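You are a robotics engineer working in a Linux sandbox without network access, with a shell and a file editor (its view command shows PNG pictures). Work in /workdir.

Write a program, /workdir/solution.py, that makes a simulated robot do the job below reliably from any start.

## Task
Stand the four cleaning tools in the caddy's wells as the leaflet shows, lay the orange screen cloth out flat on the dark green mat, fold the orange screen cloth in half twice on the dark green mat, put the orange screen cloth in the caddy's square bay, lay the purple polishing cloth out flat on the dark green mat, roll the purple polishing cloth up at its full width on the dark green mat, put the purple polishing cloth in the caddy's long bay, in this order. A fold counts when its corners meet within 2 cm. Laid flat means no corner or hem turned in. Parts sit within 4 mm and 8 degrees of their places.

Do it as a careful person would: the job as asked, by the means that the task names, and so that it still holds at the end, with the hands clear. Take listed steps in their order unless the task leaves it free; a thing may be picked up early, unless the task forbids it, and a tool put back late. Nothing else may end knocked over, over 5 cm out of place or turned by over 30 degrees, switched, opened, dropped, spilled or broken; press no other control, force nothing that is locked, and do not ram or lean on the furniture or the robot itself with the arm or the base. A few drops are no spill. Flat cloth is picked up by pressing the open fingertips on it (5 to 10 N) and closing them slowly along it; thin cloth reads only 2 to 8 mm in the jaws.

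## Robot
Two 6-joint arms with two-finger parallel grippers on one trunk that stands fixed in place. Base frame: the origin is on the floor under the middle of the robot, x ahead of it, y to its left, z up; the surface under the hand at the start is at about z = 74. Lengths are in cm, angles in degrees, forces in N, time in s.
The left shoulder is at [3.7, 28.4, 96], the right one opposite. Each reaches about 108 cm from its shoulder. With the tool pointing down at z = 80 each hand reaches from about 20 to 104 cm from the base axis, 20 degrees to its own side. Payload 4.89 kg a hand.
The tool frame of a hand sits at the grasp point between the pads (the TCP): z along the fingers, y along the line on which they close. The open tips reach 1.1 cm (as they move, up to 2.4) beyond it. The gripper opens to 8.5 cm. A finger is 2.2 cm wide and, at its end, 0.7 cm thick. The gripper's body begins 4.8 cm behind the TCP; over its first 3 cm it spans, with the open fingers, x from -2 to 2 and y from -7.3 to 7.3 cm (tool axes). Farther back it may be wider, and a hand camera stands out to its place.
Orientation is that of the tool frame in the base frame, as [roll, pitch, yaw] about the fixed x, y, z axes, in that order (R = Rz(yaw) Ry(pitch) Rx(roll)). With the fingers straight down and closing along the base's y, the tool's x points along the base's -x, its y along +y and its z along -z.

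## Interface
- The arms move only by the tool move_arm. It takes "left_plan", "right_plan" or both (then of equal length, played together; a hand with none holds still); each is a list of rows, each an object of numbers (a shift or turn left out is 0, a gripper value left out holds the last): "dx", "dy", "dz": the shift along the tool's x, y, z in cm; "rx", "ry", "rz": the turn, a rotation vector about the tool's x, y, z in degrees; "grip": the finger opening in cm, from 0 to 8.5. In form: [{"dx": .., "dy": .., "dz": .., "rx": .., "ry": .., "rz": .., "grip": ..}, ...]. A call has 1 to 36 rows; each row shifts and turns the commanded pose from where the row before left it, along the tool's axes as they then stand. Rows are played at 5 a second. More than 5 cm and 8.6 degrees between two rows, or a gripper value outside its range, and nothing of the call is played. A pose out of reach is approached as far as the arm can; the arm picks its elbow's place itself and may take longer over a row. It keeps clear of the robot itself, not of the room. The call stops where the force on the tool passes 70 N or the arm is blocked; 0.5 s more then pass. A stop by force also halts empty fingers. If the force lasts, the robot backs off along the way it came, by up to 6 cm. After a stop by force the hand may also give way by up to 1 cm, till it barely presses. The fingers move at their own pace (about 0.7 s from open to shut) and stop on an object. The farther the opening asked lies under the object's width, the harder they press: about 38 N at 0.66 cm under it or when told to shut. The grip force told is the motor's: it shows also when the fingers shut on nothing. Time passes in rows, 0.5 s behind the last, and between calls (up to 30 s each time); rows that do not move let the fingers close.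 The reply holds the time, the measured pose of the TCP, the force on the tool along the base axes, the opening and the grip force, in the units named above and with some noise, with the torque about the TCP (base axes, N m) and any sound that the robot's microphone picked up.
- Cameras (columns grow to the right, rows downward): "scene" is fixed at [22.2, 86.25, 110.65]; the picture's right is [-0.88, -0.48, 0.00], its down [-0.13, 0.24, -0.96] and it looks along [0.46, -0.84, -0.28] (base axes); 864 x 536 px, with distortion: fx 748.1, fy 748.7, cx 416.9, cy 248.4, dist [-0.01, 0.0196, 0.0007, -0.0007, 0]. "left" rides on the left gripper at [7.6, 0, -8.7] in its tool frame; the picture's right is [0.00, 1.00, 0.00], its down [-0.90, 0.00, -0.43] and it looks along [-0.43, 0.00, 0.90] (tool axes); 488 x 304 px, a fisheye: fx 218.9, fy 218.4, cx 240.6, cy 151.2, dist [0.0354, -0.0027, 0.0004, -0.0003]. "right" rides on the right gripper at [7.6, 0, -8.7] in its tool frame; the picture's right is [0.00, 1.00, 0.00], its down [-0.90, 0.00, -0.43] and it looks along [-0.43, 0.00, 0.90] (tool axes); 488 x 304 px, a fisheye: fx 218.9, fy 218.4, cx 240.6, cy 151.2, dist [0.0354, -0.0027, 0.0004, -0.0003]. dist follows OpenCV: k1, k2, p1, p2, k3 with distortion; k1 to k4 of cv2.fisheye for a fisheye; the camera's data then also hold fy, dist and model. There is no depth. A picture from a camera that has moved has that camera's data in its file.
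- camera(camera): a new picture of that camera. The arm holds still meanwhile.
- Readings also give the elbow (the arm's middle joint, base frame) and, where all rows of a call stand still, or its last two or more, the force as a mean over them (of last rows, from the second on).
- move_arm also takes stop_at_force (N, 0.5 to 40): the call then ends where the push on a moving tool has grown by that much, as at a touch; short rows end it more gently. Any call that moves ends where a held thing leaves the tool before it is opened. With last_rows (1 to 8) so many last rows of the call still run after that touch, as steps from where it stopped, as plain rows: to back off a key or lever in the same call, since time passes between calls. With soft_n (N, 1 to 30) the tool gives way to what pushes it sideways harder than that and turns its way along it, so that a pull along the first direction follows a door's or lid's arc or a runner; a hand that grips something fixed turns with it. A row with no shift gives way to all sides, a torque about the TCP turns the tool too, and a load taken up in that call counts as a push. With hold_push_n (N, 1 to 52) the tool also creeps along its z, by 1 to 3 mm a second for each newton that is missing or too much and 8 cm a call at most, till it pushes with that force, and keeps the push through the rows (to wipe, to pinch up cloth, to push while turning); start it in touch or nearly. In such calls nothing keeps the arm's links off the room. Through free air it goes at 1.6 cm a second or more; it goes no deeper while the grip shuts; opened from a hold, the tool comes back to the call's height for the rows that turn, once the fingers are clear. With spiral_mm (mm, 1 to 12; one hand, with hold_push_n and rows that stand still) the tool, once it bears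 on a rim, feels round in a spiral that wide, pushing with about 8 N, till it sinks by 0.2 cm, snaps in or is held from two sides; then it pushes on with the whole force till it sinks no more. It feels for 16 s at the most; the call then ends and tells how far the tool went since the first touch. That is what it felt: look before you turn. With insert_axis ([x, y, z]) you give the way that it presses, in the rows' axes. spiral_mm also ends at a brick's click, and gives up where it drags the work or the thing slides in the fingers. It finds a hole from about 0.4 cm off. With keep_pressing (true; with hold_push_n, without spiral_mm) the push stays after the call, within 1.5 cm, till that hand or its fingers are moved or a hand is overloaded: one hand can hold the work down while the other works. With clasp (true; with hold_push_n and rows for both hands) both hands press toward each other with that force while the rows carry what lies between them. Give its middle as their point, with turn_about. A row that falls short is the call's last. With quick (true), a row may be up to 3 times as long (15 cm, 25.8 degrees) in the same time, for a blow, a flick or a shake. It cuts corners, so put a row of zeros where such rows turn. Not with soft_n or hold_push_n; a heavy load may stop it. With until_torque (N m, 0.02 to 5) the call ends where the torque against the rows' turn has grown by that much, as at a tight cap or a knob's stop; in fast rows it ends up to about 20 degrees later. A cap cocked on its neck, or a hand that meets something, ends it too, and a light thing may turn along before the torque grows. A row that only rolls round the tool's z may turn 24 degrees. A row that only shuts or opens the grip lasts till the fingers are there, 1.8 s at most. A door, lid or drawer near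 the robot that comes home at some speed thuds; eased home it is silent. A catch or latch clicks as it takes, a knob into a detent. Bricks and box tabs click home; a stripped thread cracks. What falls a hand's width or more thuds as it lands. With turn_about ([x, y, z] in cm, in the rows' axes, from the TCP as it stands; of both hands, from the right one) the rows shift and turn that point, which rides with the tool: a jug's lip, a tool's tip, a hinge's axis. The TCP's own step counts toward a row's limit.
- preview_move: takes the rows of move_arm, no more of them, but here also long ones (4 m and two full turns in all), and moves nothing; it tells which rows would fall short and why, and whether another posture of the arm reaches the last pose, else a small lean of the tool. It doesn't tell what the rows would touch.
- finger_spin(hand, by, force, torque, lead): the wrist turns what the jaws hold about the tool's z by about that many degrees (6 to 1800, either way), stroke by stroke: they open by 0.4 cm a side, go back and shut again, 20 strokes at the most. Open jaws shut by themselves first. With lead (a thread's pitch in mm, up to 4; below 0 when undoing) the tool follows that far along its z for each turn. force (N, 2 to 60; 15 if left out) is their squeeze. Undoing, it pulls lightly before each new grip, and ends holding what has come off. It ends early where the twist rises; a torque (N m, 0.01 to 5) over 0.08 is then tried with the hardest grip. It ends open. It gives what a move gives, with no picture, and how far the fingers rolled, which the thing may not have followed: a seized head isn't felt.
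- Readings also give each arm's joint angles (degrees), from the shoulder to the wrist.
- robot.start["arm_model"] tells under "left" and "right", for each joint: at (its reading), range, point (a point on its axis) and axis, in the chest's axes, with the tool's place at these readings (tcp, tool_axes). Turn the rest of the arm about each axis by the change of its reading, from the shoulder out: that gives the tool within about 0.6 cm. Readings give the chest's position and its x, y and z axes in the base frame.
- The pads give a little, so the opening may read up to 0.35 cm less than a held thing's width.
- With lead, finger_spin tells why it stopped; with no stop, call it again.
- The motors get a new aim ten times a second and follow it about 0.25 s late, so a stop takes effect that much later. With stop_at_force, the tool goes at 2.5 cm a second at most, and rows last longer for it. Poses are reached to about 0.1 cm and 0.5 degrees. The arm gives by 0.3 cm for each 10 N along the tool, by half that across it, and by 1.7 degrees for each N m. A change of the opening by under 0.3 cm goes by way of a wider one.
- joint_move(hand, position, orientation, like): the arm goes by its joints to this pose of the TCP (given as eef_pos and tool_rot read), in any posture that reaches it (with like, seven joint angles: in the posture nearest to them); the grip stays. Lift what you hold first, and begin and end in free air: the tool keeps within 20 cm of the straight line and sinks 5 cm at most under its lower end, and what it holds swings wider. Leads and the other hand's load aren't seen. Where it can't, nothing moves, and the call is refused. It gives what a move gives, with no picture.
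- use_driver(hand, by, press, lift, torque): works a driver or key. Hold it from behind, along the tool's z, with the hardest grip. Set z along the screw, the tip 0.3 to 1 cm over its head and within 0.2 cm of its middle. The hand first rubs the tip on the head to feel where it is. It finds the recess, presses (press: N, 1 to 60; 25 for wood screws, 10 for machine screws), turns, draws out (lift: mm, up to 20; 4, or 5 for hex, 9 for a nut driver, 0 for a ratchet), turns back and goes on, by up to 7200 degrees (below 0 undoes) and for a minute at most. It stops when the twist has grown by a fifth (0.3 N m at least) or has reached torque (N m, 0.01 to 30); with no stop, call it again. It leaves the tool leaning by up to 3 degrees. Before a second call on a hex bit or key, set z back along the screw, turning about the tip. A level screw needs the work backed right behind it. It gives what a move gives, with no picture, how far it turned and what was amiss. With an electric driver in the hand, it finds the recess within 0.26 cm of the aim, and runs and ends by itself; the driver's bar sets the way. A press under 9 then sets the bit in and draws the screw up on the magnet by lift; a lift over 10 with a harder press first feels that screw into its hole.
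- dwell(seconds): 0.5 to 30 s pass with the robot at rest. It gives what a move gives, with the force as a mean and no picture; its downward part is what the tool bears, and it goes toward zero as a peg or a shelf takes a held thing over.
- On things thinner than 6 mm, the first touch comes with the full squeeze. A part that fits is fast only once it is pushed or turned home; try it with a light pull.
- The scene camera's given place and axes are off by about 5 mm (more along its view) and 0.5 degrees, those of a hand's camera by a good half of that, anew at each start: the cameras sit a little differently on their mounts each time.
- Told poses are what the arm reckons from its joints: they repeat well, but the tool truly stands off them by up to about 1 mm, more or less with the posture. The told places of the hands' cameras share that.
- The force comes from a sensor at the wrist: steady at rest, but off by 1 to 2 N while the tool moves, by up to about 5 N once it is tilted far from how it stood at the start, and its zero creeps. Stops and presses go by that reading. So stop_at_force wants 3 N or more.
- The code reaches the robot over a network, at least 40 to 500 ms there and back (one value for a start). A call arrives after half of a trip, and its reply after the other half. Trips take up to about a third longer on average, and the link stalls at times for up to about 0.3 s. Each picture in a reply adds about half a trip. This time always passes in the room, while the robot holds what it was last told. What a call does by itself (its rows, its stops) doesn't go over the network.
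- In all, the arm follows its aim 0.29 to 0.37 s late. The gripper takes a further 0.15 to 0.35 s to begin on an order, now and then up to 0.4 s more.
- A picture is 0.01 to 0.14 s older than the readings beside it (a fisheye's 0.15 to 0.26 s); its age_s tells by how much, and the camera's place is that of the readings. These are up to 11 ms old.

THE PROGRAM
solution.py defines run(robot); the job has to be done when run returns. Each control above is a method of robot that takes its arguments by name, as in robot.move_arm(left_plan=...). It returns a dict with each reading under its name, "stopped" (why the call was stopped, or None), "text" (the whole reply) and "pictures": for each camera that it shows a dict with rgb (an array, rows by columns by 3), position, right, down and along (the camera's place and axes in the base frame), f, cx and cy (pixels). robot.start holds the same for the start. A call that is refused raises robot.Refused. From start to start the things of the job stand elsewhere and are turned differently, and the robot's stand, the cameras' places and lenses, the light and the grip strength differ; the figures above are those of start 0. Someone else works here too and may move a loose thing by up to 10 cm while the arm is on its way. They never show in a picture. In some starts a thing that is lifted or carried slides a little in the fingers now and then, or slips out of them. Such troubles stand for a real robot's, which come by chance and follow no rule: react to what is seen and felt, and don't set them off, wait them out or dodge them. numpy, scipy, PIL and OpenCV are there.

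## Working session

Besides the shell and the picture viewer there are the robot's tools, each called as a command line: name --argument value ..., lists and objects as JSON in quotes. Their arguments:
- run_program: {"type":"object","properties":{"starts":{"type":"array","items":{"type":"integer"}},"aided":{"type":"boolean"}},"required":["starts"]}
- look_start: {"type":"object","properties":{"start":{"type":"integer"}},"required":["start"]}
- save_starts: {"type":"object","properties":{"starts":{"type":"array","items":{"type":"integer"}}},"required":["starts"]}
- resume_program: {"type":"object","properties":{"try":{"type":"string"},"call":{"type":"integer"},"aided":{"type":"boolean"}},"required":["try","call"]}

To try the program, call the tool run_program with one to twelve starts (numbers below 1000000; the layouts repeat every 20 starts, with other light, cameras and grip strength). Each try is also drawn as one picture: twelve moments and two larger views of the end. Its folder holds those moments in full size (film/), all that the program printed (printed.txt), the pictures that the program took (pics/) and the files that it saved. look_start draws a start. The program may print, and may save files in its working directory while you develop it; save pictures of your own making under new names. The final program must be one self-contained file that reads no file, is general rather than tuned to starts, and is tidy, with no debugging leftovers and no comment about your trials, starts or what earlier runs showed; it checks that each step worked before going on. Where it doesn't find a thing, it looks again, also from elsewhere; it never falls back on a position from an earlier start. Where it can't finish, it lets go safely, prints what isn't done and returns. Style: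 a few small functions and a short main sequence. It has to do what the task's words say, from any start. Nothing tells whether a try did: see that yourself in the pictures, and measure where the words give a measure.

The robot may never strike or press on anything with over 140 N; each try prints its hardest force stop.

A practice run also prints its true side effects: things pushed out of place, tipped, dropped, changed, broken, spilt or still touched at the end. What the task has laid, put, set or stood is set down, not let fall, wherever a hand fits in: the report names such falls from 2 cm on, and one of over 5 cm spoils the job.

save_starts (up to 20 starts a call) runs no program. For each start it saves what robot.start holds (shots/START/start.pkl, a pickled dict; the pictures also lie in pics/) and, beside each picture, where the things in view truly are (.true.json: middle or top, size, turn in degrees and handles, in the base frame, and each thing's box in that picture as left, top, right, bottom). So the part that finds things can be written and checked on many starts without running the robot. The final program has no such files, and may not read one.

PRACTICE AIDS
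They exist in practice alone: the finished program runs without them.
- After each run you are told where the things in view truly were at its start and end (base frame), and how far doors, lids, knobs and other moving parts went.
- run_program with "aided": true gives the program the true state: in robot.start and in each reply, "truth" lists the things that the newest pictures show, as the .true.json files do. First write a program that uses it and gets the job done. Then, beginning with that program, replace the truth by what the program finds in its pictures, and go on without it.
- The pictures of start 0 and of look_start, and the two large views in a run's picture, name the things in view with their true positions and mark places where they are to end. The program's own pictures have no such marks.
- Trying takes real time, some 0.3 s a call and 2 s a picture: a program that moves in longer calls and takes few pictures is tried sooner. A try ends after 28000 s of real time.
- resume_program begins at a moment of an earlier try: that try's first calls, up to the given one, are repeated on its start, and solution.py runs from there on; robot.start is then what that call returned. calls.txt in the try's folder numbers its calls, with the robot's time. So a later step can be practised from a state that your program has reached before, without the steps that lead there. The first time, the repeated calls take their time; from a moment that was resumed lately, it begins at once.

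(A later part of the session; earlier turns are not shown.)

```bash
cd /workdir && cat src/60_flat.py
```

```text
# ---------------------------------------------------------------- handling cloth

Grip = namedtuple("Grip", "place yaw lean", defaults=[(0.0, 0.0)])
SLIT = 1.5                   # the opening with which cloth is only touched
NEAREST = 33.0               # how near to the robot the fingertips may come


def tips_at(hand, tip, yaw, lean=(0.0, 0.0)):
    """The pose with the shut fingertips at a point. The wrist leans as told, and back if reach needs it."""
    rot = leaning(lean, np.linalg.norm(lean)) * facing(yaw)
    for back in range(57):
        pose = Pose(tip - rot.apply([0, 0, tip_reach(0)]) + UP * abs(rot.apply([1.1, 0, 0])[2]), rot)
        if spare_reach(hand, pose.pos, rot) > 0.3:
            break
        way = retreat(hand, pose.pos, rot)
        level = way @ heading(yaw)          # leaning along the yaw keeps both fingertips level
        rot = leaning(heading(yaw) * level if abs(level) > (0.3 if back < 30 else 0.65) else way, 1) * rot
    return pose


def fingertip(rig, hand):
    return rig.pos(hand) + rig.rot(hand).apply([0, 0, tip_reach(0)])


def out_of_reach(hand, place):
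    """By how much an upright hand falls short of a place on the table."""
    return max(-spare_reach(hand, at(place, TABLE + 2), DOWN), 0)


def for_both(places):
    """Two places, in the order in which the left and the right hand get at them best."""
    return max((places, places[::-1]), key=lambda p: unit(p[0] - p[1])[1] - min(sum(map(out_of_reach, HANDS, p)) / 10, 0.6))


def across(place, way, lean=0.0):
    """A grip that closes along a direction, the wrist leaning that way."""
    return Grip(place, wrap(bearing(way) + 105, 180) - 15, way * lean)


def pair_of_grips(left, right):
    """Both hands' grips, closing across the line between two places, cameras outward. Close wrists lean apart."""
    line = unit(left - right)
    lean = line * np.clip(14.2 + 13 * abs(line[0]) - dist(left, right), 0, 12)
    yaws = np.clip([wrap(bearing(line) - 90) - 90 * SIDE[h] for h in HANDS], -160, 160)
    return {h: Grip(place, yaw, SIDE[h] * lean) for h, place, yaw in zip(HANDS, (left, right), yaws)}


def edge_grips(points, ends, along, inset):
    """Both hands' grips so far along from the ends of an edge, which is given anticlockwise, and so far inside it."""
    places = nearest(points, ends + np.outer(np.multiply(along, (1, -1)), unit(ends[1] - ends[0])))
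    return pair_of_grips(*for_both(places - outward(ends) * inset))


def shifted(grips, shift):
    return {h: grip._replace(place=grip.place + shift) for h, grip in grips.items()}


def raised(grips, height):
    return {h: grip._replace(place=at(grip.place, TABLE + height)) for h, grip in grips.items()}


def holds(rig, hands, least=0.07):
    return all(least < rig.width(hand) < 3 and rig.asked[hand] == 0 for hand in hands)


def carry(rig, stations, speed=20.0):
    """Takes the fingertips through stations, each a grip for every hand. Tells whether the cloth is still held."""
    paths = {h: [tips_at(h, *station[h]) for station in stations] for h in stations[0]}
    return not rig.move(paths, speed) and holds(rig, paths)


def touch(rig, grips, opening):
    """Sets the fingertips on the cloth. Tells whether they got there."""
    def poses(height):
        return {h: tips_at(h, *grip)._replace(grip=opening) for h, grip in raised(grips, height).items()}

    height = min(fingertip(rig, h)[2] for h in grips) - TABLE
    over = poses(np.clip(height, 2, 15))
    if rig.move({h: [Pose(rig.pos(h) + UP * max(2 - height, 0)), over[h], poses(1.8)[h]] for h in grips}):
        return False
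    rig.move(poses(tip_reach(opening) - 2.8), speed=2.5, stop_at_force=3)
    return True


def slide_fingers(rig, hands, way, opening, force):
    """Opens or shuts the fingers along the cloth. Only the finger on the side of way moves, or both if that is zero."""
    start = max(map(rig.width, hands))
    grips = np.pad(np.linspace(min(start, OPEN), opening, int(2.8 * abs(opening - start)) + 2), 3, "edge")
    steps = np.roll(np.diff(grips, prepend=grips[0]), 1) / 2
    sinks = np.maximum(-np.diff(tip_reach(grips), prepend=tip_reach(grips[0])), 0.002)
    sides = {h: rig.rot(h).inv().apply(at(way, 0))[1] for h in hands}
    return rig.play({h: [{"dy": float(step * side), "dz": float(sink), "grip": float(grip)}
                         for step, sink, grip in zip(steps, sinks, grips)] for h, side in sides.items()}, hold_push_n=force)


def pinch(rig, grips, opening, way=(0, 0)):
    """Presses the open fingertips on the cloth and shuts them along it. Tells whether each hand has cloth."""
    if not touch(rig, grips, opening):
        return False
    if slide_fingers(rig, grips, way, 0, 7):
        slide_fingers(rig, grips, way, 0, 7)
    say(rig, 'pinched', [rig.width(h) for h in grips], [round(float(fingertip(rig,h)[2]-74),2) for h in grips])  #DEV
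    return holds(rig, grips, 0.12)


def pick_up(rig, grips):
    """Pinches up the top layer alone: narrowly at first, then wider with a hand that got nothing."""
    for opening in (3.1, 3.7, 4.6):
        pinch(rig, grips, opening)
        grips = {h: grip for h, grip in grips.items() if not holds(rig, [h], 0.12)}
        if not grips:
            return True
        lift_off(rig, grips, 2)
    return False


def rub(rig, shifts, force=3):
    """Moves the cloth under the fingertips."""
    rig.move({h: [Pose(rig.pos(h) + at(shift * part, 0)) for part in (0.01, 0.02, 0.03, 1)] for h, shift in shifts.items()},
             speed=5, hold_push_n=force)


def lift_off(rig, hands, height=12):
    paths = {h: [reachable(h, rig.pos(h) + UP * rise, rig.rot(h)) for rise in (2, height)] for h in hands}
    if rig.move(paths, speed=15):
        rig.move({h: path[-1] for h, path in paths.items()}, speed=15)


def pat(rig, grips, stroke, height):
    """Brushes over the cloth at a height, which tips over what stands up, and presses it down at the grips."""
    def poses(back, up):
        return {h: tips_at(h, *g)._replace(grip=SLIT) for h, g in raised(shifted(grips, -stroke * back), up).items()}

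    if not (rig.move({h: [poses(1, 12)[h], poses(1, 4)[h]] for h in grips})
            or rig.move({h: [poses(1, height)[h], poses(0, height)[h]] for h in grips}, speed=5)):
        rig.move(poses(0, -0.5), speed=2, stop_at_force=5)
    lift_off(rig, grips)


def put_down(rig, hands, mat):
    """Lowers whatever the hands still hold to the table, lets go of it and lifts them clear."""
    busy = [h for h in hands if rig.asked[h] == 0]
    aloft = {h: fingertip(rig, h) for h in busy if holds(rig, [h]) and fingertip(rig, h)[2] > TABLE + 4}
    if aloft:
        grips = {h: Grip(tip[:2], lean_and_yaw(rig.rot(h))[3]) for h, tip in aloft.items()}
        for idle in set(HANDS) - set(aloft):
            park(rig, idle, mat)
        grips = shifted(grips, mat.centre - np.mean([grip.place for grip in grips.values()], 0))
        carry(rig, [raised(grips, max(tip[2] for tip in aloft.values()) - TABLE), raised(grips, 4)])
    if busy:
        rig.grip(busy, 5, rows=1)
        lift_off(rig, busy)


# ---------------------------------------------------------------- laying cloth out flat

def work_place(cloth, mat):
    """The middle of the place on the mat where both hands reach the flat cloth best."""
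    play = np.minimum(MAT_HALF - 1 - np.divide(cloth.size, 2), 4.5)
    return mat.centre + np.clip([58, 0] - mat.centre, -play, play)


def take_tip(rig, hand, points, tip, mat):
    """Pinches a bit of cloth that sticks out. Gives the grip and the way into the cloth there, or None, None."""
    inward = unit(points[dist(points, tip) < 5].mean(0) - tip + 0.5 * unit(points.mean(0) - tip))
    place = np.maximum(tip + inward * 2.5, mat.centre - [BRINK - 3, 99])
    grip = Grip(place, wrap(bearing(inward) + 20 * SIDE[hand], 180) - 20 * SIDE[hand])
    return (grip, inward) if pick_up(rig, {hand: grip}) else (None, None)


def hanging_length(rig, cloth, mat):
    """How far the cloth hangs under the left hand, as the right one sees it from the side."""
    view, tip = rig.look("right"), fingertip(rig, "left")
    points, _ = spot_cloth(view, cloth, mat)
    part = (tip[1] - view.eye[1]) / (80 if points is None else max(points[:, 1].min() - view.eye[1], 1))
    return np.clip(tip[2] - view.eye[2] + part * (view.eye[2] - TABLE), 18, np.hypot(*cloth.size) - 3)


def trail(rig, points, tip, cloth, mat):
    """Hangs the cloth by a tip from the left hand and trails it across the mat. Gives its outline, or None."""
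    def stations(*way):
        yaw = np.clip(grip.yaw + wrap(-90 - bearing(inward)), -135, 135)
        return [{"left": Grip(at(mat.centre + [-4, y], TABLE + height), yaw, (0, 12))} for y, height in way]

    grip, inward = take_tip(rig, "left", points, tip, mat)
    if grip and carry(rig, [raised(shifted({"left": grip}, inward * 4), 14)] + stations((-8, np.hypot(*cloth.size)))):
        hang = hanging_length(rig, cloth, mat)
        say(rig, 'ACT', 'hang', float(hang), 'true', thang(rig, cloth))  #DEV
        if carry(rig, stations((-17, hang + 3), (3, hang - 5), (3 + 0.55 * hang, hang / 2), (hang - 4, 1.5))):
            return spot_cloth(look_from(rig, "right", mat.centre - [3, 0], 26, 0, 4), cloth, mat)[0]


def open_out(rig, points, cloth, mat):
    """What hangs lowest is a corner: finds two opposite ones and lays the cloth down by them."""
    tip = max(points[::3], key=lambda p: dist(p, points.mean(0)) - out_of_reach("left", p) + CHANCE.uniform(0, 1))
    if dist(tip, points.mean(0)) ** 2 > area(points):       # a long bundle opens from its side
        tip = nearest(points, points.mean(0) + CHANCE.normal(0, 2, 2))
    for shortfall in (7.5, 9, 12):
        points = trail(rig, points, tip, cloth, mat)
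        if points is None:
            return
        held = fingertip(rig, "left")[:2]
        tip = points[np.argmax(dist(points, held))]
        say(rig, 'tail', float(dist(tip, held)), tcloth(rig, cloth))  #DEV
        if dist(tip, held) > np.hypot(*cloth.size) - shortfall:
            if take_tip(rig, "right", points, tip, mat)[0]:
                lay_down(rig, 1, 23, cloth, mat)
            return
        put_down(rig, ["left"], mat)
        park(rig, "right", mat)


def lay_down(rig, forward, length, cloth, mat):
    """Lifts the cloth in both hands, draws it taut and trails it onto the mat, away from the robot or towards it."""
    def abreast(place, height, turn=1.0):
        offset = heading(skew * (1 - turn) + 90) * span / 2
        return {h: Grip(at(np.maximum(g.place, [NEAREST, -99]), TABLE + height), np.clip(yaws[h] - skew * turn, -160, 160),
                        g.lean + [2 * forward, 0]) for h, g in pair_of_grips(place + offset, place - offset).items()}

    left, right = (fingertip(rig, h)[:2] for h in HANDS)
    yaws, spot = {h: lean_and_yaw(rig.rot(h))[3] for h in HANDS}, work_place(cloth, mat)
    middle, span, skew = (left + right) / 2, dist(left, right), wrap(bearing(left - right) - 90)
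    aloft, hang, end = spot - [6 * forward, 0], length - 3.5, length / 2 - 5
    if not carry(rig, [abreast(middle + (aloft - middle) * s, 6 + (length - 4) * s ** 0.5, s) for s in np.linspace(0, 1, 5)]):
        return False
    rig.move({h: Pose(rig.pos(h) + [0, SIDE[h] * 6, 0]) for h in HANDS}, speed=0.9, stop_at_force=2)
    say(rig, 'taut', span, dist(*(fingertip(rig, h) for h in HANDS)), [(rig.force(h)[1].item(), rig.width(h)) for h in HANDS]); rig.look('scene')  #DEV
    span = dist(*(fingertip(rig, h) for h in HANDS)) - 0.7
    way = [(end - hang - 9, hang + 2.5), (end - hang + 4, hang - 4), (end - 4, hang / 3), (end, 2.2), (end - 0.4, 1.3), (end - 2.2, 0.4)]
    return carry(rig, [abreast(spot + [max(x, -25) * forward, 0], height) for x, height in way], speed=14)


def hem_to_hold(points, cloth, trailed, mat):
    """The ends of the likeliest hem and the grips on it, or None. Short hems and the one trailed last come first."""
    options = []
    for likeness, ends, bend in hems(points, cloth.size):
        grips = edge_grips(points, ends, np.interp(bend, [105, 125], [1.8, 4.5]), 3.0)
        trouble = sum(out_of_reach(h, g.place) + max(mat.centre[0] - BRINK + 3 - g.place[0], 0) * 9 for h, g in grips.items())
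        merit = likeness + 0.4 * outward(ends) @ trailed + (dist(*ends) < 29) - trouble / 5 + CHANCE.uniform(0, 0.6)
        if merit > 3.5 and dist(*(g.place for g in grips.values())) > 13:
            options.append((merit, ends, grips))
    return max(options, key=lambda option: option[0])[1:] if options else None


def lay_by_hem(rig, ends, grips, cloth, mat):
    """Takes the cloth by the ends of a hem and lays it down anew. Gives the way its loose end was trailed."""
    forward = np.sign((ends[1] - ends[0]) @ (grips["left"].place - grips["right"].place))
    if pick_up(rig, grips) and lay_down(rig, forward, cloth.size[int(dist(*ends) > 29)], cloth, mat):
        slide_fingers(rig, HANDS, (forward, 0), 6.5, 4)
        lift_off(rig, HANDS)
    return np.array([-forward, 0])


def drag(rig, points, side, reach, cloth, mat):
    """Draws the cloth by a side, under two fingertips, till that side lies square so far from the work place's middle."""
    grips, turn = edge_grips(points, nearest(points, side), 2.5, 2.2), wrap(-bearing(outward(side)), 90)
    goal = work_place(cloth, mat) + turned(outward(side), turn) * reach
    if touch(rig, grips, SLIT):
        rub(rig, {h: goal + turned(g.place - side.mean(0), turn) * 1.05 - g.place for h, g in grips.items()})
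    lift_off(rig, HANDS)


def drag_clear(rig, points, corners, out, cloth, mat):
    """Draws the cloth away from a flaw, as far as the mat and reach allow, which pulls out wrinkles and tucks."""
    def reach(side):
        edge = np.clip(spot + outward(side).round() * 20, mat.centre - MAT_HALF + 1, np.minimum(mat.centre + MAT_HALF - 1, [91, 99]))
        return dist(edge, spot)

    spot = work_place(cloth, mat)
    side = max(sides_of(corners), key=lambda s: (reach(s) - (s.mean(0) - spot) @ outward(s)) * (0.35 - outward(s) @ out))
    drag(rig, points, side, reach(side), cloth, mat)


def flaw_grips(rig, places, out, mat):
    """Grips at a flaw: of both hands if it is a long one, else of one hand, the other being parked."""
    if dist(places[0], places[-1]) > 15:
        return pair_of_grips(*for_both(places.mean(0) + np.outer([7.8, -7.8], unit(places[0] - places[-1]))))
    hand, other = sorted(HANDS, key=lambda h: out_of_reach(h, places[0]))
    park(rig, other, mat)
    return {hand: across(places[0], out)}


def unroll(rig, grips, short, out):
    """Rolls out what is turned under by rubbing its crease inwards twice, and draws the cloth back."""
    for inset, stroke in ((1.7, short + 1), (short / 2 + 2.7, short / 2 + 1.5)):
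        if not touch(rig, shifted(grips, -out * inset), SLIT):
            break
        rub(rig, {h: -out * stroke for h in grips}, 5)
    else:
        rub(rig, {h: out * (1.5 * short + 2.5) for h in grips})
    lift_off(rig, grips)


def stroke_open(rig, grips, out):
    """Opens what is turned over: one finger holds the cloth down while the other strokes outwards."""
    if touch(rig, grips, SLIT):
        slide_fingers(rig, grips, out, 7.5, 8)
    lift_off(rig, grips)


def turn_over(rig, points, corners, out, cloth, mat):
    """Lays the cloth on its other face, so that what was turned under comes on top."""
    side = min(sides_of(corners), key=lambda s: outward(s) @ out - 2 * abs(outward(s)[0]))
    grips = edge_grips(points, side, (3, 3), 8)
    if pick_up(rig, grips):
        lay_down(rig, -np.sign(outward(side)[0]), cloth.size[0] - 5, cloth, mat)


def repair(rig, points, corners, step, cloth, mat):
    """Works on the worst flaw of a nearly flat cloth; successive steps try different means."""
    places, short, out = worst_flaw(points, corners)
    short = min(short, 4)
    if step == 0 and area(points) < 0.985 * np.prod(cloth.size):
        say(rig, 'ACT', 'drag')  #DEV
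        drag_clear(rig, points, corners, out, cloth, mat)
    elif step in (2, 5):
        say(rig, 'ACT', 'stroke' + '2' * (len(places) > 1))  #DEV
        stroke_open(rig, flaw_grips(rig, places - out * max(short, 1.6), out, mat), out)
    elif step in (3, 6):
        say(rig, 'ACT', 'unroll' + '2' * (len(places) > 1))  #DEV
        unroll(rig, flaw_grips(rig, places, out, mat), short, out)
    else:
        say(rig, 'ACT', 'pat' + '2' * (len(places) > 1))  #DEV
        pat(rig, flaw_grips(rig, places + out * (short - 1.2), out, mat), out * (2 * short + 2), 0.45)


def fetch(rig, points, mat):
    """Takes the cloth with the right hand and lifts it clear of the caddy."""
    park(rig, "left", mat)
    place = points.mean(0) + CHANCE.normal(0, 0.7, 2)
    grip = max((Grip(place, yaw) for yaw in range(-120, 121, 15)), key=lambda g: ease([g._replace(place=at(place, FLOOR))], rig.caddy))
    if pinch(rig, {"right": grip}, 4):
        carry(rig, [raised({"right": grip}, 38)])


def lay_flat(rig, cloth, mat, near):
    """Lays the cloth out flat and square on the mat, lengthwise away from the robot. Gives its outline."""
    trailed, repairs, lays = np.zeros(2), 0, 0
    while rig.state["clock"] < PATIENCE:
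        points = find_cloth(rig, cloth, mat, near)
        near, corners = work_place(cloth, mat), spread_corners(points, cloth.size, trailed * (1 if repairs > 3 else -1))
        share, short = area(points) / np.prod(cloth.size), worst_flaw(points, corners)[1]
        nearly_flat = share > 0.86 and short < 6 and np.ptp(points[:, 0]) > cloth.size[0] - 5
        say(rig, cloth.name[:6], [round(float(short), 1)], float(share), 0, tcloth(rig, cloth))  #DEV
        if points.mean(0)[1] < mat.centre[1] - 20:
            say(rig, 'ACT', 'fetch')  #DEV
            fetch(rig, points, mat)
        elif nearly_flat and short < 0.85 and share > 0.96:
            if abs(within(mat, points)).max() < MAT_HALF + 0.2 and abs(wrap(bearing(corners[1] - corners[0]), 90)) < 8:
                return points
            side = sides_of(corners)[np.argmax([(s.mean(0) - mat.centre) @ outward(s) for s in sides_of(corners)]) - 2]
            say(rig, 'ACT', 'centre')  #DEV
            drag(rig, points, side, dist(side.mean(0), corners.mean(0)) + 0.5, cloth, mat)
        elif nearly_flat and repairs < (8 if share > 0.93 else 4):
            repair(rig, points, corners, repairs, cloth, mat)
            repairs, lays = repairs + 1, 0
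        elif share > 0.4 and lays < (3 if share < 0.75 else 5) and (hem := hem_to_hold(points, cloth, trailed, mat)):
            say(rig, 'ACT', 'lay')  #DEV
            trailed, repairs, lays = lay_by_hem(rig, *hem, cloth, mat), 0, lays + 1
        else:
            say(rig, 'ACT', 'open')  #DEV
            open_out(rig, points, cloth, mat)
            trailed, repairs, lays = np.array([-1, 0]), 0, 0
        put_down(rig, HANDS, mat)
    raise Failed(f"the {cloth.name} would not lie flat")
```

```bash
cd /workdir && cat src/70_fold.py src/80_main.py
```

```text
# ---------------------------------------------------------------- folding and rolling

HALF = ORANGE.size[0] / 2


def box_of(points):
    """The corners, anticlockwise from the far right one, of the rectangle that an outline follows."""
    yaw = wrap(cv2.minAreaRect(points.astype(np.float32))[2], 90)
    low, high = np.percentile(turned(points, -yaw), [4, 96], axis=0)
    return turned((low + high) / 2 + ROUND * (high - low) / 2, yaw)


def extent(box):
    """How far a box reaches away from the robot, and across."""
    return np.array([dist(box[1], box[2]), dist(box[0], box[1])])


def folded_to(points, size, slack):
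    """Whether the outline is a full rectangle of that size, with no layer sticking out by more than slack."""
    box = box_of(points)
    excess = extent(box) - size
    return excess.min() > -1.2 and excess.max() < slack and gaps(points, box).max() < slack + 0.5


def is_packet(points):
    return folded_to(points, (HALF, HALF), FOLD_SLACK[0])


def is_roll(points):
    thickness, width = extent(box_of(points))
    return thickness < 8.2 and abs(width - PURPLE.size[1] - 1) < 3.2


def withdraw(rig, hands, opening, mat):
    """Opens the fingers as they rise, and draws them back out of the cloth."""
    if max(fingertip(rig, h)[2] for h in hands) > TABLE + 5:
        return put_down(rig, hands, mat)
    rig.move({h: [Pose(rig.pos(h) + UP * opening * 0.35, grip=opening), Pose(), Pose(),
                  Pose(rig.pos(h) + UP * opening * 0.5 + rig.rot(h).apply([0, 0, -3.5]))] for h in hands}, speed=6)
    lift_off(rig, hands, 8)


def fold(rig, grips, opening, out, tilt, mat):
    """Lifts the cloth by its middle, so that its halves hang against each other, and lays it down, crease towards out."""
    hang = HALF - opening / 2
    way = ((0, hang + 2.5, 0), (-16, hang + 1.5, 0), (-6, hang - 2, 0), (0.5, 5.5, 0), (4, 2.5, tilt / 2), (5.5, 1.0, tilt))
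    if pinch(rig, grips, opening):
        if len(grips) == 1: carry(rig, [raised(grips, hang + 2.5)], speed=10); snap(rig, ORANGE, 'hang2')  #DEV
        carry(rig, [{h: Grip(at(g.place + out * ahead, TABLE + height), g.yaw, g.lean + out * lean) for h, g in grips.items()}
                    for ahead, height, lean in way], speed=10)
    withdraw(rig, grips, 3, mat)


def first_fold(rig, sides, mat):
    out = outward(sides[0])
    crease = (sides[0][::-1] + sides[2]) / 2 - out * 0.2
    fold(rig, pair_of_grips(*crease + np.outer([3.5, -3.5], unit(crease[1] - crease[0]))), 3.4, out, 0, mat)


def second_fold(rig, sides, mat):
    out = unit(outward(sides[1]) - outward(sides[3]) + 2 * turned(outward(sides[2]), -90))
    fold(rig, {"left": across(sides.mean((0, 1)), out)}, VAR['open'], out, VAR['tilt'], mat)


def fold_twice(rig, points, mat):
    """Folds the flat cloth in half and in half again. Gives the packet's outline, or None if it is untidy."""
    size = ORANGE.size
    for halve, halved in ((first_fold, (HALF, 2 * HALF)), (second_fold, (HALF, HALF))):
        for _ in range(3):
            halve(rig, sides_of(np.array([sharp_corner(points, corner) for corner in box_of(points)])), mat)
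            points = find_cloth(rig, ORANGE, mat, middle_of(points))
            say(rig, 'ACT', 'folded', extent(box_of(points)), gaps(points, box_of(points)), tfold(rig))  #DEV
            if not folded_to(points, size, 2.5):
                break
        if not folded_to(points, halved, FOLD_SLACK[0]):
            return None
        size = halved
    return points


def swing(rig, grips, shift, tilt, rest, peak=0.35):
    """Carries what the hands have pinched over the cloth, tipping the wrists that way. Tells whether it is still held."""
    starts, length = {h: fingertip(rig, h)[:2] for h in grips}, np.linalg.norm(shift)
    return carry(rig, [{h: Grip(at(starts[h] + shift * s, TABLE + rest + peak * length * max(np.sin(np.pi * s), 0) ** 0.7), g.yaw,
                                np.multiply(g.lean, 1 - s) + unit(shift) * tilt * s) for h, g in grips.items()}
                       for s in (0.05, 0.15, 0.3, 0.5, 0.7, 0.85, 0.95, 1)], speed=10)


def roll_ends(rig, rear, out):
    """Looks down with both hands. Gives their grips on the roll's far side, and the cloth's length from there."""
    rig.move({h: tips_at(h, at(g.place - out * 5, TABLE + 13), g.yaw)._replace(grip=8) for h, g in rear.items()})
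    grips, lengths = dict(rear), []
    for hand, grip in rear.items():
        view = rig.look(hand)
        seen = within(Frame(grip.place, bearing(out)), view.patch(largest(view.colour(*PURPLE.colour))))
        along = seen[abs(seen[:, 1]) < 2.5, 0]
        near, far = np.percentile(along, [0.5, 99.5]) if len(along) else (0, 0)
        grips[hand] = grip._replace(place=grip.place + out * far)
        lengths.append(far - near)
    say(rig, 'ends', np.array(lengths), np.array([g.place[0] for g in grips.values()]))  #DEV
    return grips, max(lengths)


def roll_up(rig, points, mat):
    """Turns the far hem in, then turns the roll over and over towards the robot. Gives its outline, or None."""
    box = box_of(points)
    out, rolled = outward(box[:2]), 0.0
    rear = pair_of_grips(*box[:2].mean(0) + np.outer([7.1, -7.1], turned(out, 90)))
    for _ in range(11):
        inset, opening = (1.6, 4.4) if rolled > 2 else (2.1, 3.8)
        grips = {h: Grip(g.place - out * inset, g.yaw, out * min(rolled / 14, 1) * 8) for h, g in rear.items()}
        if pinch(rig, grips, opening):
            if rolled > 15:
                rig.move({h: Pose(rig.pos(h) + at(out * 2, 0.4)) for h in HANDS}, speed=6)
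            shift = np.interp(np.mean([rig.width(h) for h in HANDS]), [0.3, 0.6], [7.5, 5]) if rolled > 2 else 4.2
            swing(rig, grips, -out * min(shift, 5.5 + rolled / 8), 56, 1.5 + rolled / 25)
        withdraw(rig, HANDS, 2.5 + rolled / 25, mat)
        snap(rig, PURPLE, 'flip')  #DEV
        rear, length = roll_ends(rig, rear, out)
        rolled = PURPLE.size[0] - length
        if length < 8 or rear["left"].place[0] < mat.centre[0] - 9:
            break
    points = find_cloth(rig, PURPLE, mat, mat.centre)
    say(rig, 'ACT', 'rolled', extent(box_of(points)))  #DEV
    return points if is_roll(points) else None


# ---------------------------------------------------------------- putting the cloths in the caddy

def standing_tools(caddy):
    return np.vstack([tool_balls(tool, standing(placed(caddy, tool.well), FLOOR)) for tool in TOOLS])


def ease(path, caddy):
    """How well the right hand gets through some stations over the caddy."""
    poses = [tips_at("right", *grip)._replace(grip=4.0) for grip in path]
    forced = max(dist(lean_and_yaw(pose.rot)[:2], turned(grip.lean, 90)) for pose, grip in zip(poses, path))
    room = min(min(clearance(pose, standing_tools(caddy)), spare_reach("right", *pose[:2]) + 1.5) for pose in poses)
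    return min(room, 1.5) - forced / 10 - abs(path[0].yaw) / 200 - 9 * (abs(path[0].yaw) > 145)


def in_bay(rig, cloth, caddy, bay, mat):
    """The cloth's outline in the bay's own frame, if all of it lies in the bay."""
    frame = Frame(placed(caddy, bay.middle), caddy.yaw)
    points, _ = spot_cloth(look_down(rig, "right", frame.centre, 40), cloth, mat, FLOOR + 1.5)
    say(rig, 'ACT', 'bay', *(() if points is None else (abs(within(frame, points)).max(0), extent(box_of(within(frame, points))), gaps(points, box_of(points)))), tfold(rig))  #DEV
    if points is not None and (abs(within(frame, points)) < np.divide(bay.size, 2) + 0.6).all():
        return within(frame, points)


def trail_in(rig, grip, opening, way, out, path, caddy, bay, turns):
    """Takes the cloth near one end with the right hand and lays it in a bay, loose end first. Gives the way it was drawn."""
    def stations(yaw, ahead, middle):
        return [Grip(at(middle + ahead * along, FLOOR + height), wrap(yaw + bearing(ahead) - bearing(out)), ahead * tilt)
                for along, height, tilt in path]

    def merit(yaw, turn):
        return ease(stations(yaw, heading(caddy.yaw + turn), placed(caddy, bay.middle)), caddy) - max(abs(yaw) - 110, 0) / 20

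    yaw, turn = max(((wrap(grip.yaw + flip), turn) for flip in (0, 180) for turn in turns), key=lambda option: merit(*option))
    if pinch(rig, {"right": grip._replace(yaw=yaw)}, opening, way):
        start, height = fingertip(rig, "right")[:2], path[0][1]
        up = [Grip(at(start, FLOOR + 2), yaw), Grip(at(start - out * height / 5, FLOOR + height), yaw)]
        down = stations(yaw, heading(caddy.yaw + turn), placed(caddy, bay.middle))
        if carry(rig, [{"right": g} for g in up + down[:1]], speed=12):
            snap(rig, ORANGE if bay is SQUARE_BAY else PURPLE, 'over')  #DEV
            carry(rig, [{"right": g} for g in down], speed=7)
    return heading(caddy.yaw + turn)


def feel_height(rig, hand, grip):
    """The height at which the shut fingertips press lightly on the cloth."""
    def pose(height):
        return tips_at(hand, at(grip.place, height), grip.yaw)._replace(grip=0)

    height = max(fingertip(rig, hand)[2], FLOOR + 2.2)
    rig.move({hand: [Pose(rig.pos(hand) + UP * (height - fingertip(rig, hand)[2])), pose(min(height, FLOOR + 15)), pose(FLOOR + 2.2)]})
    rig.move({hand: pose(TABLE - 0.5)}, speed=1.5, stop_at_force=3)
    rig.feel = [round(float(fingertip(rig, hand)[2] - TABLE), 2), round(float(rig.force(hand)[2]), 1)]  #DEV
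    rig.still(hand, 5, hold_push_n=4)
    rig.feel += [round(float(fingertip(rig, hand)[2] - TABLE), 2), round(float(rig.force(hand)[2]), 1), np.round(fingertip(rig, hand)[:2], 2).tolist()]  #DEV
    return fingertip(rig, hand)[2]


def corners_meet(rig, hand, box, corner):
    """Feels whether all four layers reach into the packet's loose corner."""
    inward = unit(box.mean(0) - corner)
    yaw = wrap(bearing(inward) + 90, 180)
    if hand == "right":
        yaw = max(wrap(yaw + np.arange(0, 360, 90)), key=lambda y: ease([Grip(at(corner + inward, FLOOR), y)], rig.caddy) - abs(wrap(y - yaw, 180)) / 200)
    heights = []
    for depth in (4.5, 2.2, 1.5, 0.8) + (-2.5,) * (hand == "left"):
        heights.append(feel_height(rig, hand, Grip(corner + inward * depth, yaw)))
        say(rig, 'FEEL', depth, float(yaw), rig.feel)  #DEV
    lift_off(rig, [hand])
    snap(rig, ORANGE, 'felt')  #DEV
    say(rig, 'FELT', np.subtract(heights, heights[0]), lean_and_yaw(rig.rot(hand)), tfold(rig))  #DEV
    return heights[2] > heights[0] - 0.04


def stow_packet(rig, points, caddy, mat):
    """Takes the folded cloth by its last crease and draws it over the rim into the square bay. Tells whether it lies there."""
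    crease = sides_of(box_of(points))[1]
    outer, inner = {'F': (-1.3, 3.3), 'G': (-1.3, 5.2), 'K': (1.2, 6.2)}[VAR['stow']]
    out, hang = outward(crease), 13.7 - inner
    path = [(-14.5, 27, 0), (-14.5, hang + 1.2, 0)]
    path += [(-8.6 + x * (hang - 3.3), 2.3 + z * (hang - 3.3), 0) for x, z in ((0, 1), (0.55, 0.8), (0.93, 0.42))]
    path += [(hang - 10, 3.5, 0), (hang - 6.6, 2, 0), (hang - 6.1, 0.8, 0)]
    rig.path = path  #DEV
    grip = across(crease.mean(0) - out * (outer + inner) / 2, out, 17 / (inner - outer) * (outer < 0))
    ahead = trail_in(rig, grip, inner - outer, out, out, path, caddy, SQUARE_BAY, (0, 180))
    rig.ahead, rig.yaw = ahead, lean_and_yaw(rig.rot("right"))[3]; snap(rig, ORANGE, 'landed')  #DEV
    if outer > 0 and fingertip(rig, "right")[2] < TABLE + 5:
        slide_fingers(rig, ["right"], ahead, inner - outer, 4)
        lift_off(rig, ["right"])
    else:
        withdraw(rig, ["right"], 3, mat)
    points = in_bay(rig, ORANGE, caddy, SQUARE_BAY, mat)
    if points is None or not is_packet(points):
        return False
    box = placed(caddy, box_of(points) + SQUARE_BAY.middle)
    rig.box = box  #DEV
    return corners_meet(rig, "right", box, max(box, key=lambda corner: corner @ (turned(ahead, 90) - ahead)))


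def stow_roll(rig, points, caddy, mat):
    """Takes the roll near one end and lays it along the long bay. Tells whether it lies there."""
    box = box_of(points)
    out, path = unit(box[0] - box[1]), ((-9, 37, -20), (-9, 23, -20), (-4, 17.5, -20), (6.5, 7.7, -15), (10, 0.8, 0))
    trail_in(rig, Grip(box.mean(0) + out * 9.5, bearing(out)), OPEN, (0, 0), out, path, caddy, LONG_BAY, (90, -90))
    withdraw(rig, ["right"], 5, mat)
    snap(rig, PURPLE, 'set')  #DEV
    points = in_bay(rig, PURPLE, caddy, LONG_BAY, mat)
    return points is not None and is_roll(points)


# ---------------------------------------------------------------- the job

def pack_cloth(rig, cloth, near, shape, in_shape, stow, mat):
    """Lays a cloth flat, gives it its shape and stows it; starts afresh if it comes out untidy."""
    for _ in range(6):
        points = shape(rig, lay_flat(rig, cloth, mat, near), mat)
        near = mat.centre
        for _ in range(3):
            if points is None or not in_shape(points) or abs(within(mat, points.mean(0))).max() > MAT_HALF:
                break
            park(rig, "left", mat)
            rig.caddy = find_caddy(rig, rig.caddy.centre)
            if stow(rig, points, rig.caddy, mat):
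                say(rig, 'STOWED')  #DEV
                return
            points = find_cloth(rig, cloth, mat, mat.centre)
            near = middle_of(points)
    raise Failed(f"the {cloth.name} would not stay tidy")


def clear_hands(rig, mat):
    if mat:
        put_down(rig, HANDS, mat)
    travel(rig, {h: reachable(h, at(rig.pos(h), max(rig.pos(h)[2], TRAVEL)), rig.rot(h)) for h in HANDS})


def run(robot):
    rig, mat = Rig(robot), None
    to_do = ["standing the tools in their wells", "folding and stowing the orange cloth", "rolling and stowing the purple cloth"]
    try:
        mat, views = survey(rig)
        park(rig, "left", mat)
        rig.caddy = stand_tools(rig, mat, find_caddy(rig, mat.centre + [3, -47]), views)
        after_tools(rig, mat)  #DEV
        to_do.pop(0)
        pack_cloth(rig, ORANGE, mat.centre + [-7, 33], fold_twice, is_packet, stow_packet, mat)
        to_do.pop(0)
        pack_cloth(rig, PURPLE, mat.centre + [16, 32], roll_up, is_roll, stow_roll, mat)
        say(rig, 'DONE')  #DEV
        print("The caddy is packed.")
    except (Failed, robot.Refused) as trouble:
        say(rig, 'Failed:', trouble)  #DEV
        print(f"Stopped, because {trouble}. Not done: {'; '.join(to_do)}.")
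    clear_hands(rig, mat)
```

```bash
cd /workdir && cat src/dbg.py src/main_f.py src/main_r.py b.sh; sed -n 1,110p old/src035/70_fold.py
```

```text
# ---- DEV ONLY
import time, pickle, json
_T0=time.time()
def log(*a):
    with open('log.txt','a') as o: print(*a,file=o)
_move,_look=Rig.play,Rig.look
def _m(self,rows,**o):
    r=_move(self,rows,**o)
    if r and 'as much as was asked' not in r: log('   STOP',self.state['clock'],r)
    for l in self.state['text'].split('\n'):
        if not l.startswith(('clock','left_','right_','chest','left joints','right joints','stopped','stops so far')): log('   TXT',self.state['clock'],l[:250])
    return r
Rig.play=_m
_N=[0]
def _l(self,hand):
    if hand!="scene": self.settle()
    r=self.robot.camera(camera=hand); p=r['pictures'][hand]
    if r.get('truth'):
        self.truth=getattr(self,'truth',{}); self.truth.update({t['name']:t for t in r['truth']})
    import sys
    f=sys._getframe(1); names=[]
    while f and len(names)<4:
        if not f.f_code.co_name.startswith('<'): names.append(f.f_code.co_name)
        f=f.f_back
    with open('looks.jsonl','a') as o:
        o.write(json.dumps(dict(n=_N[0],cloth=getattr(self,'cloth',''),hand=hand,clock=self.state['clock'],by=names,position=[float(x) for x in p['position']],mount=[float(x) for x in self.mount.get(hand,[])],width=self.state.get(hand+'_grip_width'),pos=self.state.get(hand+'_eef_pos'),rot=self.state.get(hand+'_tool_rot'),truth=r.get('truth')))+'\n')
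    _N[0]+=1
    return View(p,self.mount[hand],Pose(self.pos(hand),self.rot(hand),self.width(hand))) if hand!='scene' else None
Rig.look=_l
def say(rig,*a):
    log(f"[{rig.state['clock']:.0f}s/{time.time()-_T0:.0f} p{_N[0]}]",*[np.round(x,2).tolist() if isinstance(x,(np.ndarray,float)) else x for x in a])
def init_truth(rig):
    rig.truth={t['name']:t for t in rig.robot.start.get('truth',[])}
def terr(rig,name,p):
    t=getattr(rig,'truth',{}).get(name)
    return '' if not t else f"true-est {np.round(np.array(t['centre'][:2])-p[:2],2)} z {t.get('foot_top_z')} tilt {t.get('tilt')}"
def tcloth(rig,c):
    t=getattr(rig,'truth',{}).get(c.name)
    if not t: return ''
    K=np.array(t['own_corners']); return f"T {np.round(dist(K,np.roll(K,1,0)),1)} top {t['top_z']-74:.1f} open {t['lies_open']}"
job=run
def run(robot):
    try: main(robot)
    except Exception:
        import traceback; log('CRASH',traceback.format_exc())
LIMIT=[9999]
STATE={}
FOLD_SLACK=[1.5]
SNAPS=[True]
def snap(rig,c,tag=''):
    if not SNAPS[0]: return
    rig.cloth=c.name; rig.settle(); rig.look('scene'); t=getattr(rig,'truth',{}).get(c.name)
    say(rig,'SNAP',tag,*((np.array(t['own_corners']),t['top_z']) if t else ()),[rig.width(h) for h in HANDS])
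def tfold(rig):
    t=getattr(rig,'truth',{}).get(ORANGE.name)
    if not t: return ''
    K=np.array(t['own_corners']); D=np.sort(dist(K[:,None],K)[np.triu_indices(4,1)]); return f"TF {np.round(D,1)} top {t['top_z']-74:.1f}"
def resume(robot,k):
    rig=Rig(robot); m,mat,cad=STATE[k]; rig.mount={h:np.array(v) for h,v in m.items()}; mat=Frame(np.array(mat[0]),mat[1]); ROOM['wall']=mat.centre[1]-TO_WALL
    return rig,mat,Frame(np.array(cad[0]),cad[1])
VAR={'open':5,'tilt':45,'stow':'F'}
def peek(rig,c,tag,hands=HANDS):
    if not SNAPS[0]: return
    snap(rig,c,tag)
    for h in hands: rig.look(h); say(rig,'PEEK',tag)
CAD=[(68.2,-45,48),(79.8,-43.9,26),(73.5,-53.9,-83),(65,-50.5,-11),(78.3,-47,3),(81.5,-47.1,-174),(56.6,-46.6,-126),(61,-35.4,-109),(62.7,-36.7,-172),(72.6,-38.5,42),(77.5,-52,75),(78.9,-41,-127),(73.7,-50.7,-88),(70.4,-39.9,13),(67,-48.9,-104),(67,-50.6,-172),(59.9,-47.3,106),(67.1,-54,70),(72.4,-34.1,-95),(57.8,-54,-96)]
def which(caddy): return int(np.argmin(dist(np.array(CAD)*[1,1,.3],[*caddy.centre,caddy.yaw*.3])))
def thang(rig,c):
    t=getattr(rig,'truth',{}).get(c.name)
    return np.sort(fingertip(rig,'left')[2]-np.array(t['own_corners'])[:,2]) if t else ''
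PATIENCE=1350; FOLD_SLACK[0]=3
def spread(rig):
    K=np.array(rig.truth[ORANGE.name]['own_corners']); return dist(K[:,None],K).max()
def unstow(rig,mat):
    crease=max(sides_of(rig.box),key=lambda s:outward(s)@rig.ahead); out=outward(crease)
    g=Grip(crease.mean(0)-out*3.7,rig.yaw)
    if clearance(tips_at('right',at(g.place,FLOOR),g.yaw)._replace(grip=5),standing_tools(rig.caddy))<0.3: return None
    yaw=wrap(rig.yaw+90-bearing(out)); spot=work_place(ORANGE,mat); say(rig,'ACT','unstow')
    if abs(yaw)>100: return None
    if pinch(rig,{'right':g},5,out):
        L=7.5; way=((-16,27),(-16,L+2),(-8,L-1),(-2,4),(1,2),(1.5,0.8))
        carry(rig,[raised({'right':g},27)]+[{'right':Grip(at(spot+[0,y],TABLE+h),yaw)} for y,h in way],speed=10)
        if fingertip(rig,'right')[2]<TABLE+4: slide_fingers(rig,['right'],(0,1),5,4); lift_off(rig,['right'])
    put_down(rig,HANDS,mat); lift_off(rig,['right'])
    P=find_cloth(rig,ORANGE,mat,spot); say(rig,'ACT','back',extent(box_of(P)),tfold(rig)); return P
def after_tools(rig,mat):
    k=which(rig.caddy); say(rig,'TOOLS',k)
    pickle.dump((rig.mount,tuple(mat),tuple(rig.caddy)),open('state.pkl','wb'))
    near=mat.centre+[-7,33]; purple=k in (5,11,14,17)
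    for n in range(9):
        if rig.state['clock']>(600 if purple else 1200): break
        VAR.update(open=(5,7)[(k+n)%2],tilt=(45,0)[(k//2+n//2)%2]); say(rig,'VAR',VAR)
        P=fold_twice(rig,lay_flat(rig,ORANGE,mat,near),mat); near=mat.centre
        if P is None: continue
        box=box_of(P); corners_meet(rig,'left',box,box[3])
        for j in range(2):
            if P is None or (spread(rig)>4.5 and not purple): break
            VAR['stow']='FGK'[(k+n+j)%3]; say(rig,'VAR',VAR)
            park(rig,'left',mat); rig.caddy=find_caddy(rig,rig.caddy.centre); rig.box=None
            stow_packet(rig,P,rig.caddy,mat); near=placed(rig.caddy,SQUARE_BAY.middle)
            if j or rig.box is None or spread(rig)>3.5 or rig.state['clock']>1350: break
            P=unstow(rig,mat)
            if P is not None: near=mat.centre
    if purple and near[1]<mat.centre[1]-20: pack_cloth(rig, PURPLE, mat.centre + [16, 32], roll_up, is_roll, stow_roll, mat)
    raise Failed('END')
_lf=lay_flat
def lay_flat(rig,*a):
    P=_lf(rig,*a); say(rig,'FLAT'); return P
main=job
PATIENCE=690
def see(rig,mat,tag):
    P=find_cloth(rig,ORANGE,mat,work_place(ORANGE,mat)); C=spread_corners(P,ORANGE.size); w=worst_flaw(P,C)
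    say(rig,'ACT',tag,w[0],float(w[1]),w[2],tcloth(rig,ORANGE)); return P,C,w
def main(robot):
    rig,mat,rig.caddy=resume(robot,14); rig.cloth=ORANGE.name
    P,C,(places,short,out)=see(rig,mat,'s'); short=2.8
    inner=short+0.7; park(rig,'right',mat)
    g={'left':across(places[0]-out*(inner-1.2)/2,out,4)}
    pinch(rig,g,inner+1.2,out)
    swing(rig,g,-out*4.0,50,1.0); tip=fingertip(rig,'left')[:2]; withdraw(rig,['left'],2,mat); peek(rig,ORANGE,'over',['left'])
    for k in range(2):
        stroke_open(rig,{'left':across(tip+out*(6*k-1.8),out)},out); peek(rig,ORANGE,'stroke',['left'])
    see(rig,mat,'end')
cd /workdir; cat src/[0-9]*.py src/dbg.py src/${1:-main_t}.py src/state.py > solution.py; python3 -c "import ast;ast.parse(open('/workdir/solution.py').read())"
# ---------------------------------------------------------------- folding and rolling

HALF = ORANGE.size[0] / 2


def box_of(points):
    """The corners, anticlockwise from the far right one, of the rectangle that an outline follows."""
    yaw = wrap(cv2.minAreaRect(points.astype(np.float32))[2], 90)
    low, high = np.percentile(turned(points, -yaw), [4, 96], axis=0)
    return turned((low + high) / 2 + ROUND * (high - low) / 2, yaw)


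def extent(box):
    """How far a box reaches away from the robot, and across."""
    return np.array([dist(box[1], box[2]), dist(box[0], box[1])])


def folded_to(points, size, slack):
    """Whether the outline is a full rectangle of that size, with no layer sticking out by more than slack."""
    box = box_of(points)
    excess = extent(box) - size
    return excess.min() > -1.2 and excess.max() < slack and gaps(points, box).max() < slack + 0.5


def is_packet(points):
    return folded_to(points, (HALF, HALF), FOLD_SLACK[0])


def is_roll(points):
    thickness, width = extent(box_of(points))
    return thickness < 8.2 and abs(width - PURPLE.size[1] - 1) < 3.2


def withdraw(rig, hands, opening, mat):
    """Opens the fingers as they rise, and draws them back out of the cloth."""
    if max(fingertip(rig, h)[2] for h in hands) > TABLE + 5:
        return put_down(rig, hands, mat)
    rig.move({h: [Pose(rig.pos(h) + UP * opening * 0.35, grip=opening), Pose(), Pose(),
                  Pose(rig.pos(h) + UP * opening * 0.5 + rig.rot(h).apply([0, 0, -3.5]))] for h in hands}, speed=6)
    lift_off(rig, hands, 8)


def fold_over(rig, side, target, shares, least):
    """Sweeps a side of the cloth into the fingers, at some shares of its length, and brings it onto the opposite side."""
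    def grips_on(edge, shift, lean=0.0):
        return {h: across(edge[0] + share * (edge[1] - edge[0]) + out * shift, out, lean) for h, share in shares.items()}

    out, hem, way = outward(side), VAR['hem'], dist(side.mean(0), target.mean(0))
    if pinch(rig, grips_on(side, (0.8 - hem) / 2, 8 * least), hem + 0.8, out) and holds(rig, shares, least):
        starts = {h: fingertip(rig, h)[:2] for h in shares}
        arc = ((0, 1.5), (0.15, 0.2 * way), (0.4, 0.33 * way), (0.6, 0.33 * way), (0.95, 0.16 * way), (1, 1.0))
        return carry(rig, [{h: Grip(at(starts[h] + (g.place - starts[h]) * s, TABLE + height), g.yaw, -out * 48 * s)
                            for h, g in grips_on(target[::-1], hem - 0.2).items()} for s, height in arc], speed=8)


def first_fold(rig, corners, mat):
    """Lays the flat cloth's far half on the near one."""
    sides = sides_of(corners)
    if VAR['ridge']:
        crease = (sides[0][::-1] + sides[2]) / 2
        grips = pair_of_grips(*crease + np.outer([3.5, -3.5], unit(crease[1] - crease[0])))
        if pinch(rig, grips, 3.4):
            way = ((0, 14.5), (-15, 13.5), (-6, 9.5), (0, 5), (2, 1.0))
            carry(rig, [raised(shifted(grips, outward(sides[0]) * x), height) for x, height in way], speed=10)
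        return withdraw(rig, HANDS, 3, mat)
    done = fold_over(rig, sides[0], sides[2], {"left": 0.88, "right": 0.12}, 0.12)
    withdraw(rig, HANDS, 3, mat)
    snap(rig, ORANGE, 'set')  #DEV
    if done:
        out = outward(sides[2])
        pat(rig, pair_of_grips(*sides[2] - out + np.outer([2, -2], turned(out, 90))), out * 4, 0.7)


def second_fold(rig, corners, mat):
    """Lays the halved cloth's right half on the left one."""
    sides = sides_of(corners)
    done, out = fold_over(rig, sides[3], sides[1], {"left": 0.38}, 0.3), outward(sides[1])
    withdraw(rig, ["left"], 3, mat)
    snap(rig, ORANGE, 'set')  #DEV
    for along in (4.5, 1.1) if done else ():
        pat(rig, {"left": across(corners[2] - out * 0.5 - turned(out, 90) * along, out)}, out * 4, 1.0)
        snap(rig, ORANGE, 'pat')  #DEV


def fold_twice(rig, points, mat):
    """Folds the flat cloth in half and in half again. Gives the packet's outline, or None if it is untidy."""
    size = ORANGE.size
    for fold, halved in ((first_fold, (HALF, 2 * HALF)), (second_fold, (HALF, HALF))):
        for _ in range(3):
            fold(rig, np.array([sharp_corner(points, corner) for corner in box_of(points)]), mat)
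            points = find_cloth(rig, ORANGE, mat, middle_of(points))
            say(rig, 'ACT', 'folded', extent(box_of(points)), gaps(points, box_of(points)), tfold(rig))  #DEV
            if not folded_to(points, size, 2.5):
                break
        if not folded_to(points, halved, FOLD_SLACK[0]):
            return None
        size = halved
    return points


def swing(rig, grips, shift, tilt, rest, peak=0.35):
    """Carries what the hands have pinched over the cloth, tipping the wrists that way. Tells whether it is still held."""
    starts, length = {h: fingertip(rig, h)[:2] for h in grips}, np.linalg.norm(shift)
    return carry(rig, [{h: Grip(at(starts[h] + shift * s, TABLE + rest + peak * length * max(np.sin(np.pi * s), 0) ** 0.7), g.yaw,
                                np.multiply(g.lean, 1 - s) + unit(shift) * tilt * s) for h, g in grips.items()}
                       for s in (0.05, 0.15, 0.3, 0.5, 0.7, 0.85, 0.95, 1)], speed=10)


def roll_ends(rig, rear, out):
    """Looks down with both hands. Gives their grips on the roll's far side, and the cloth's length from there."""
```

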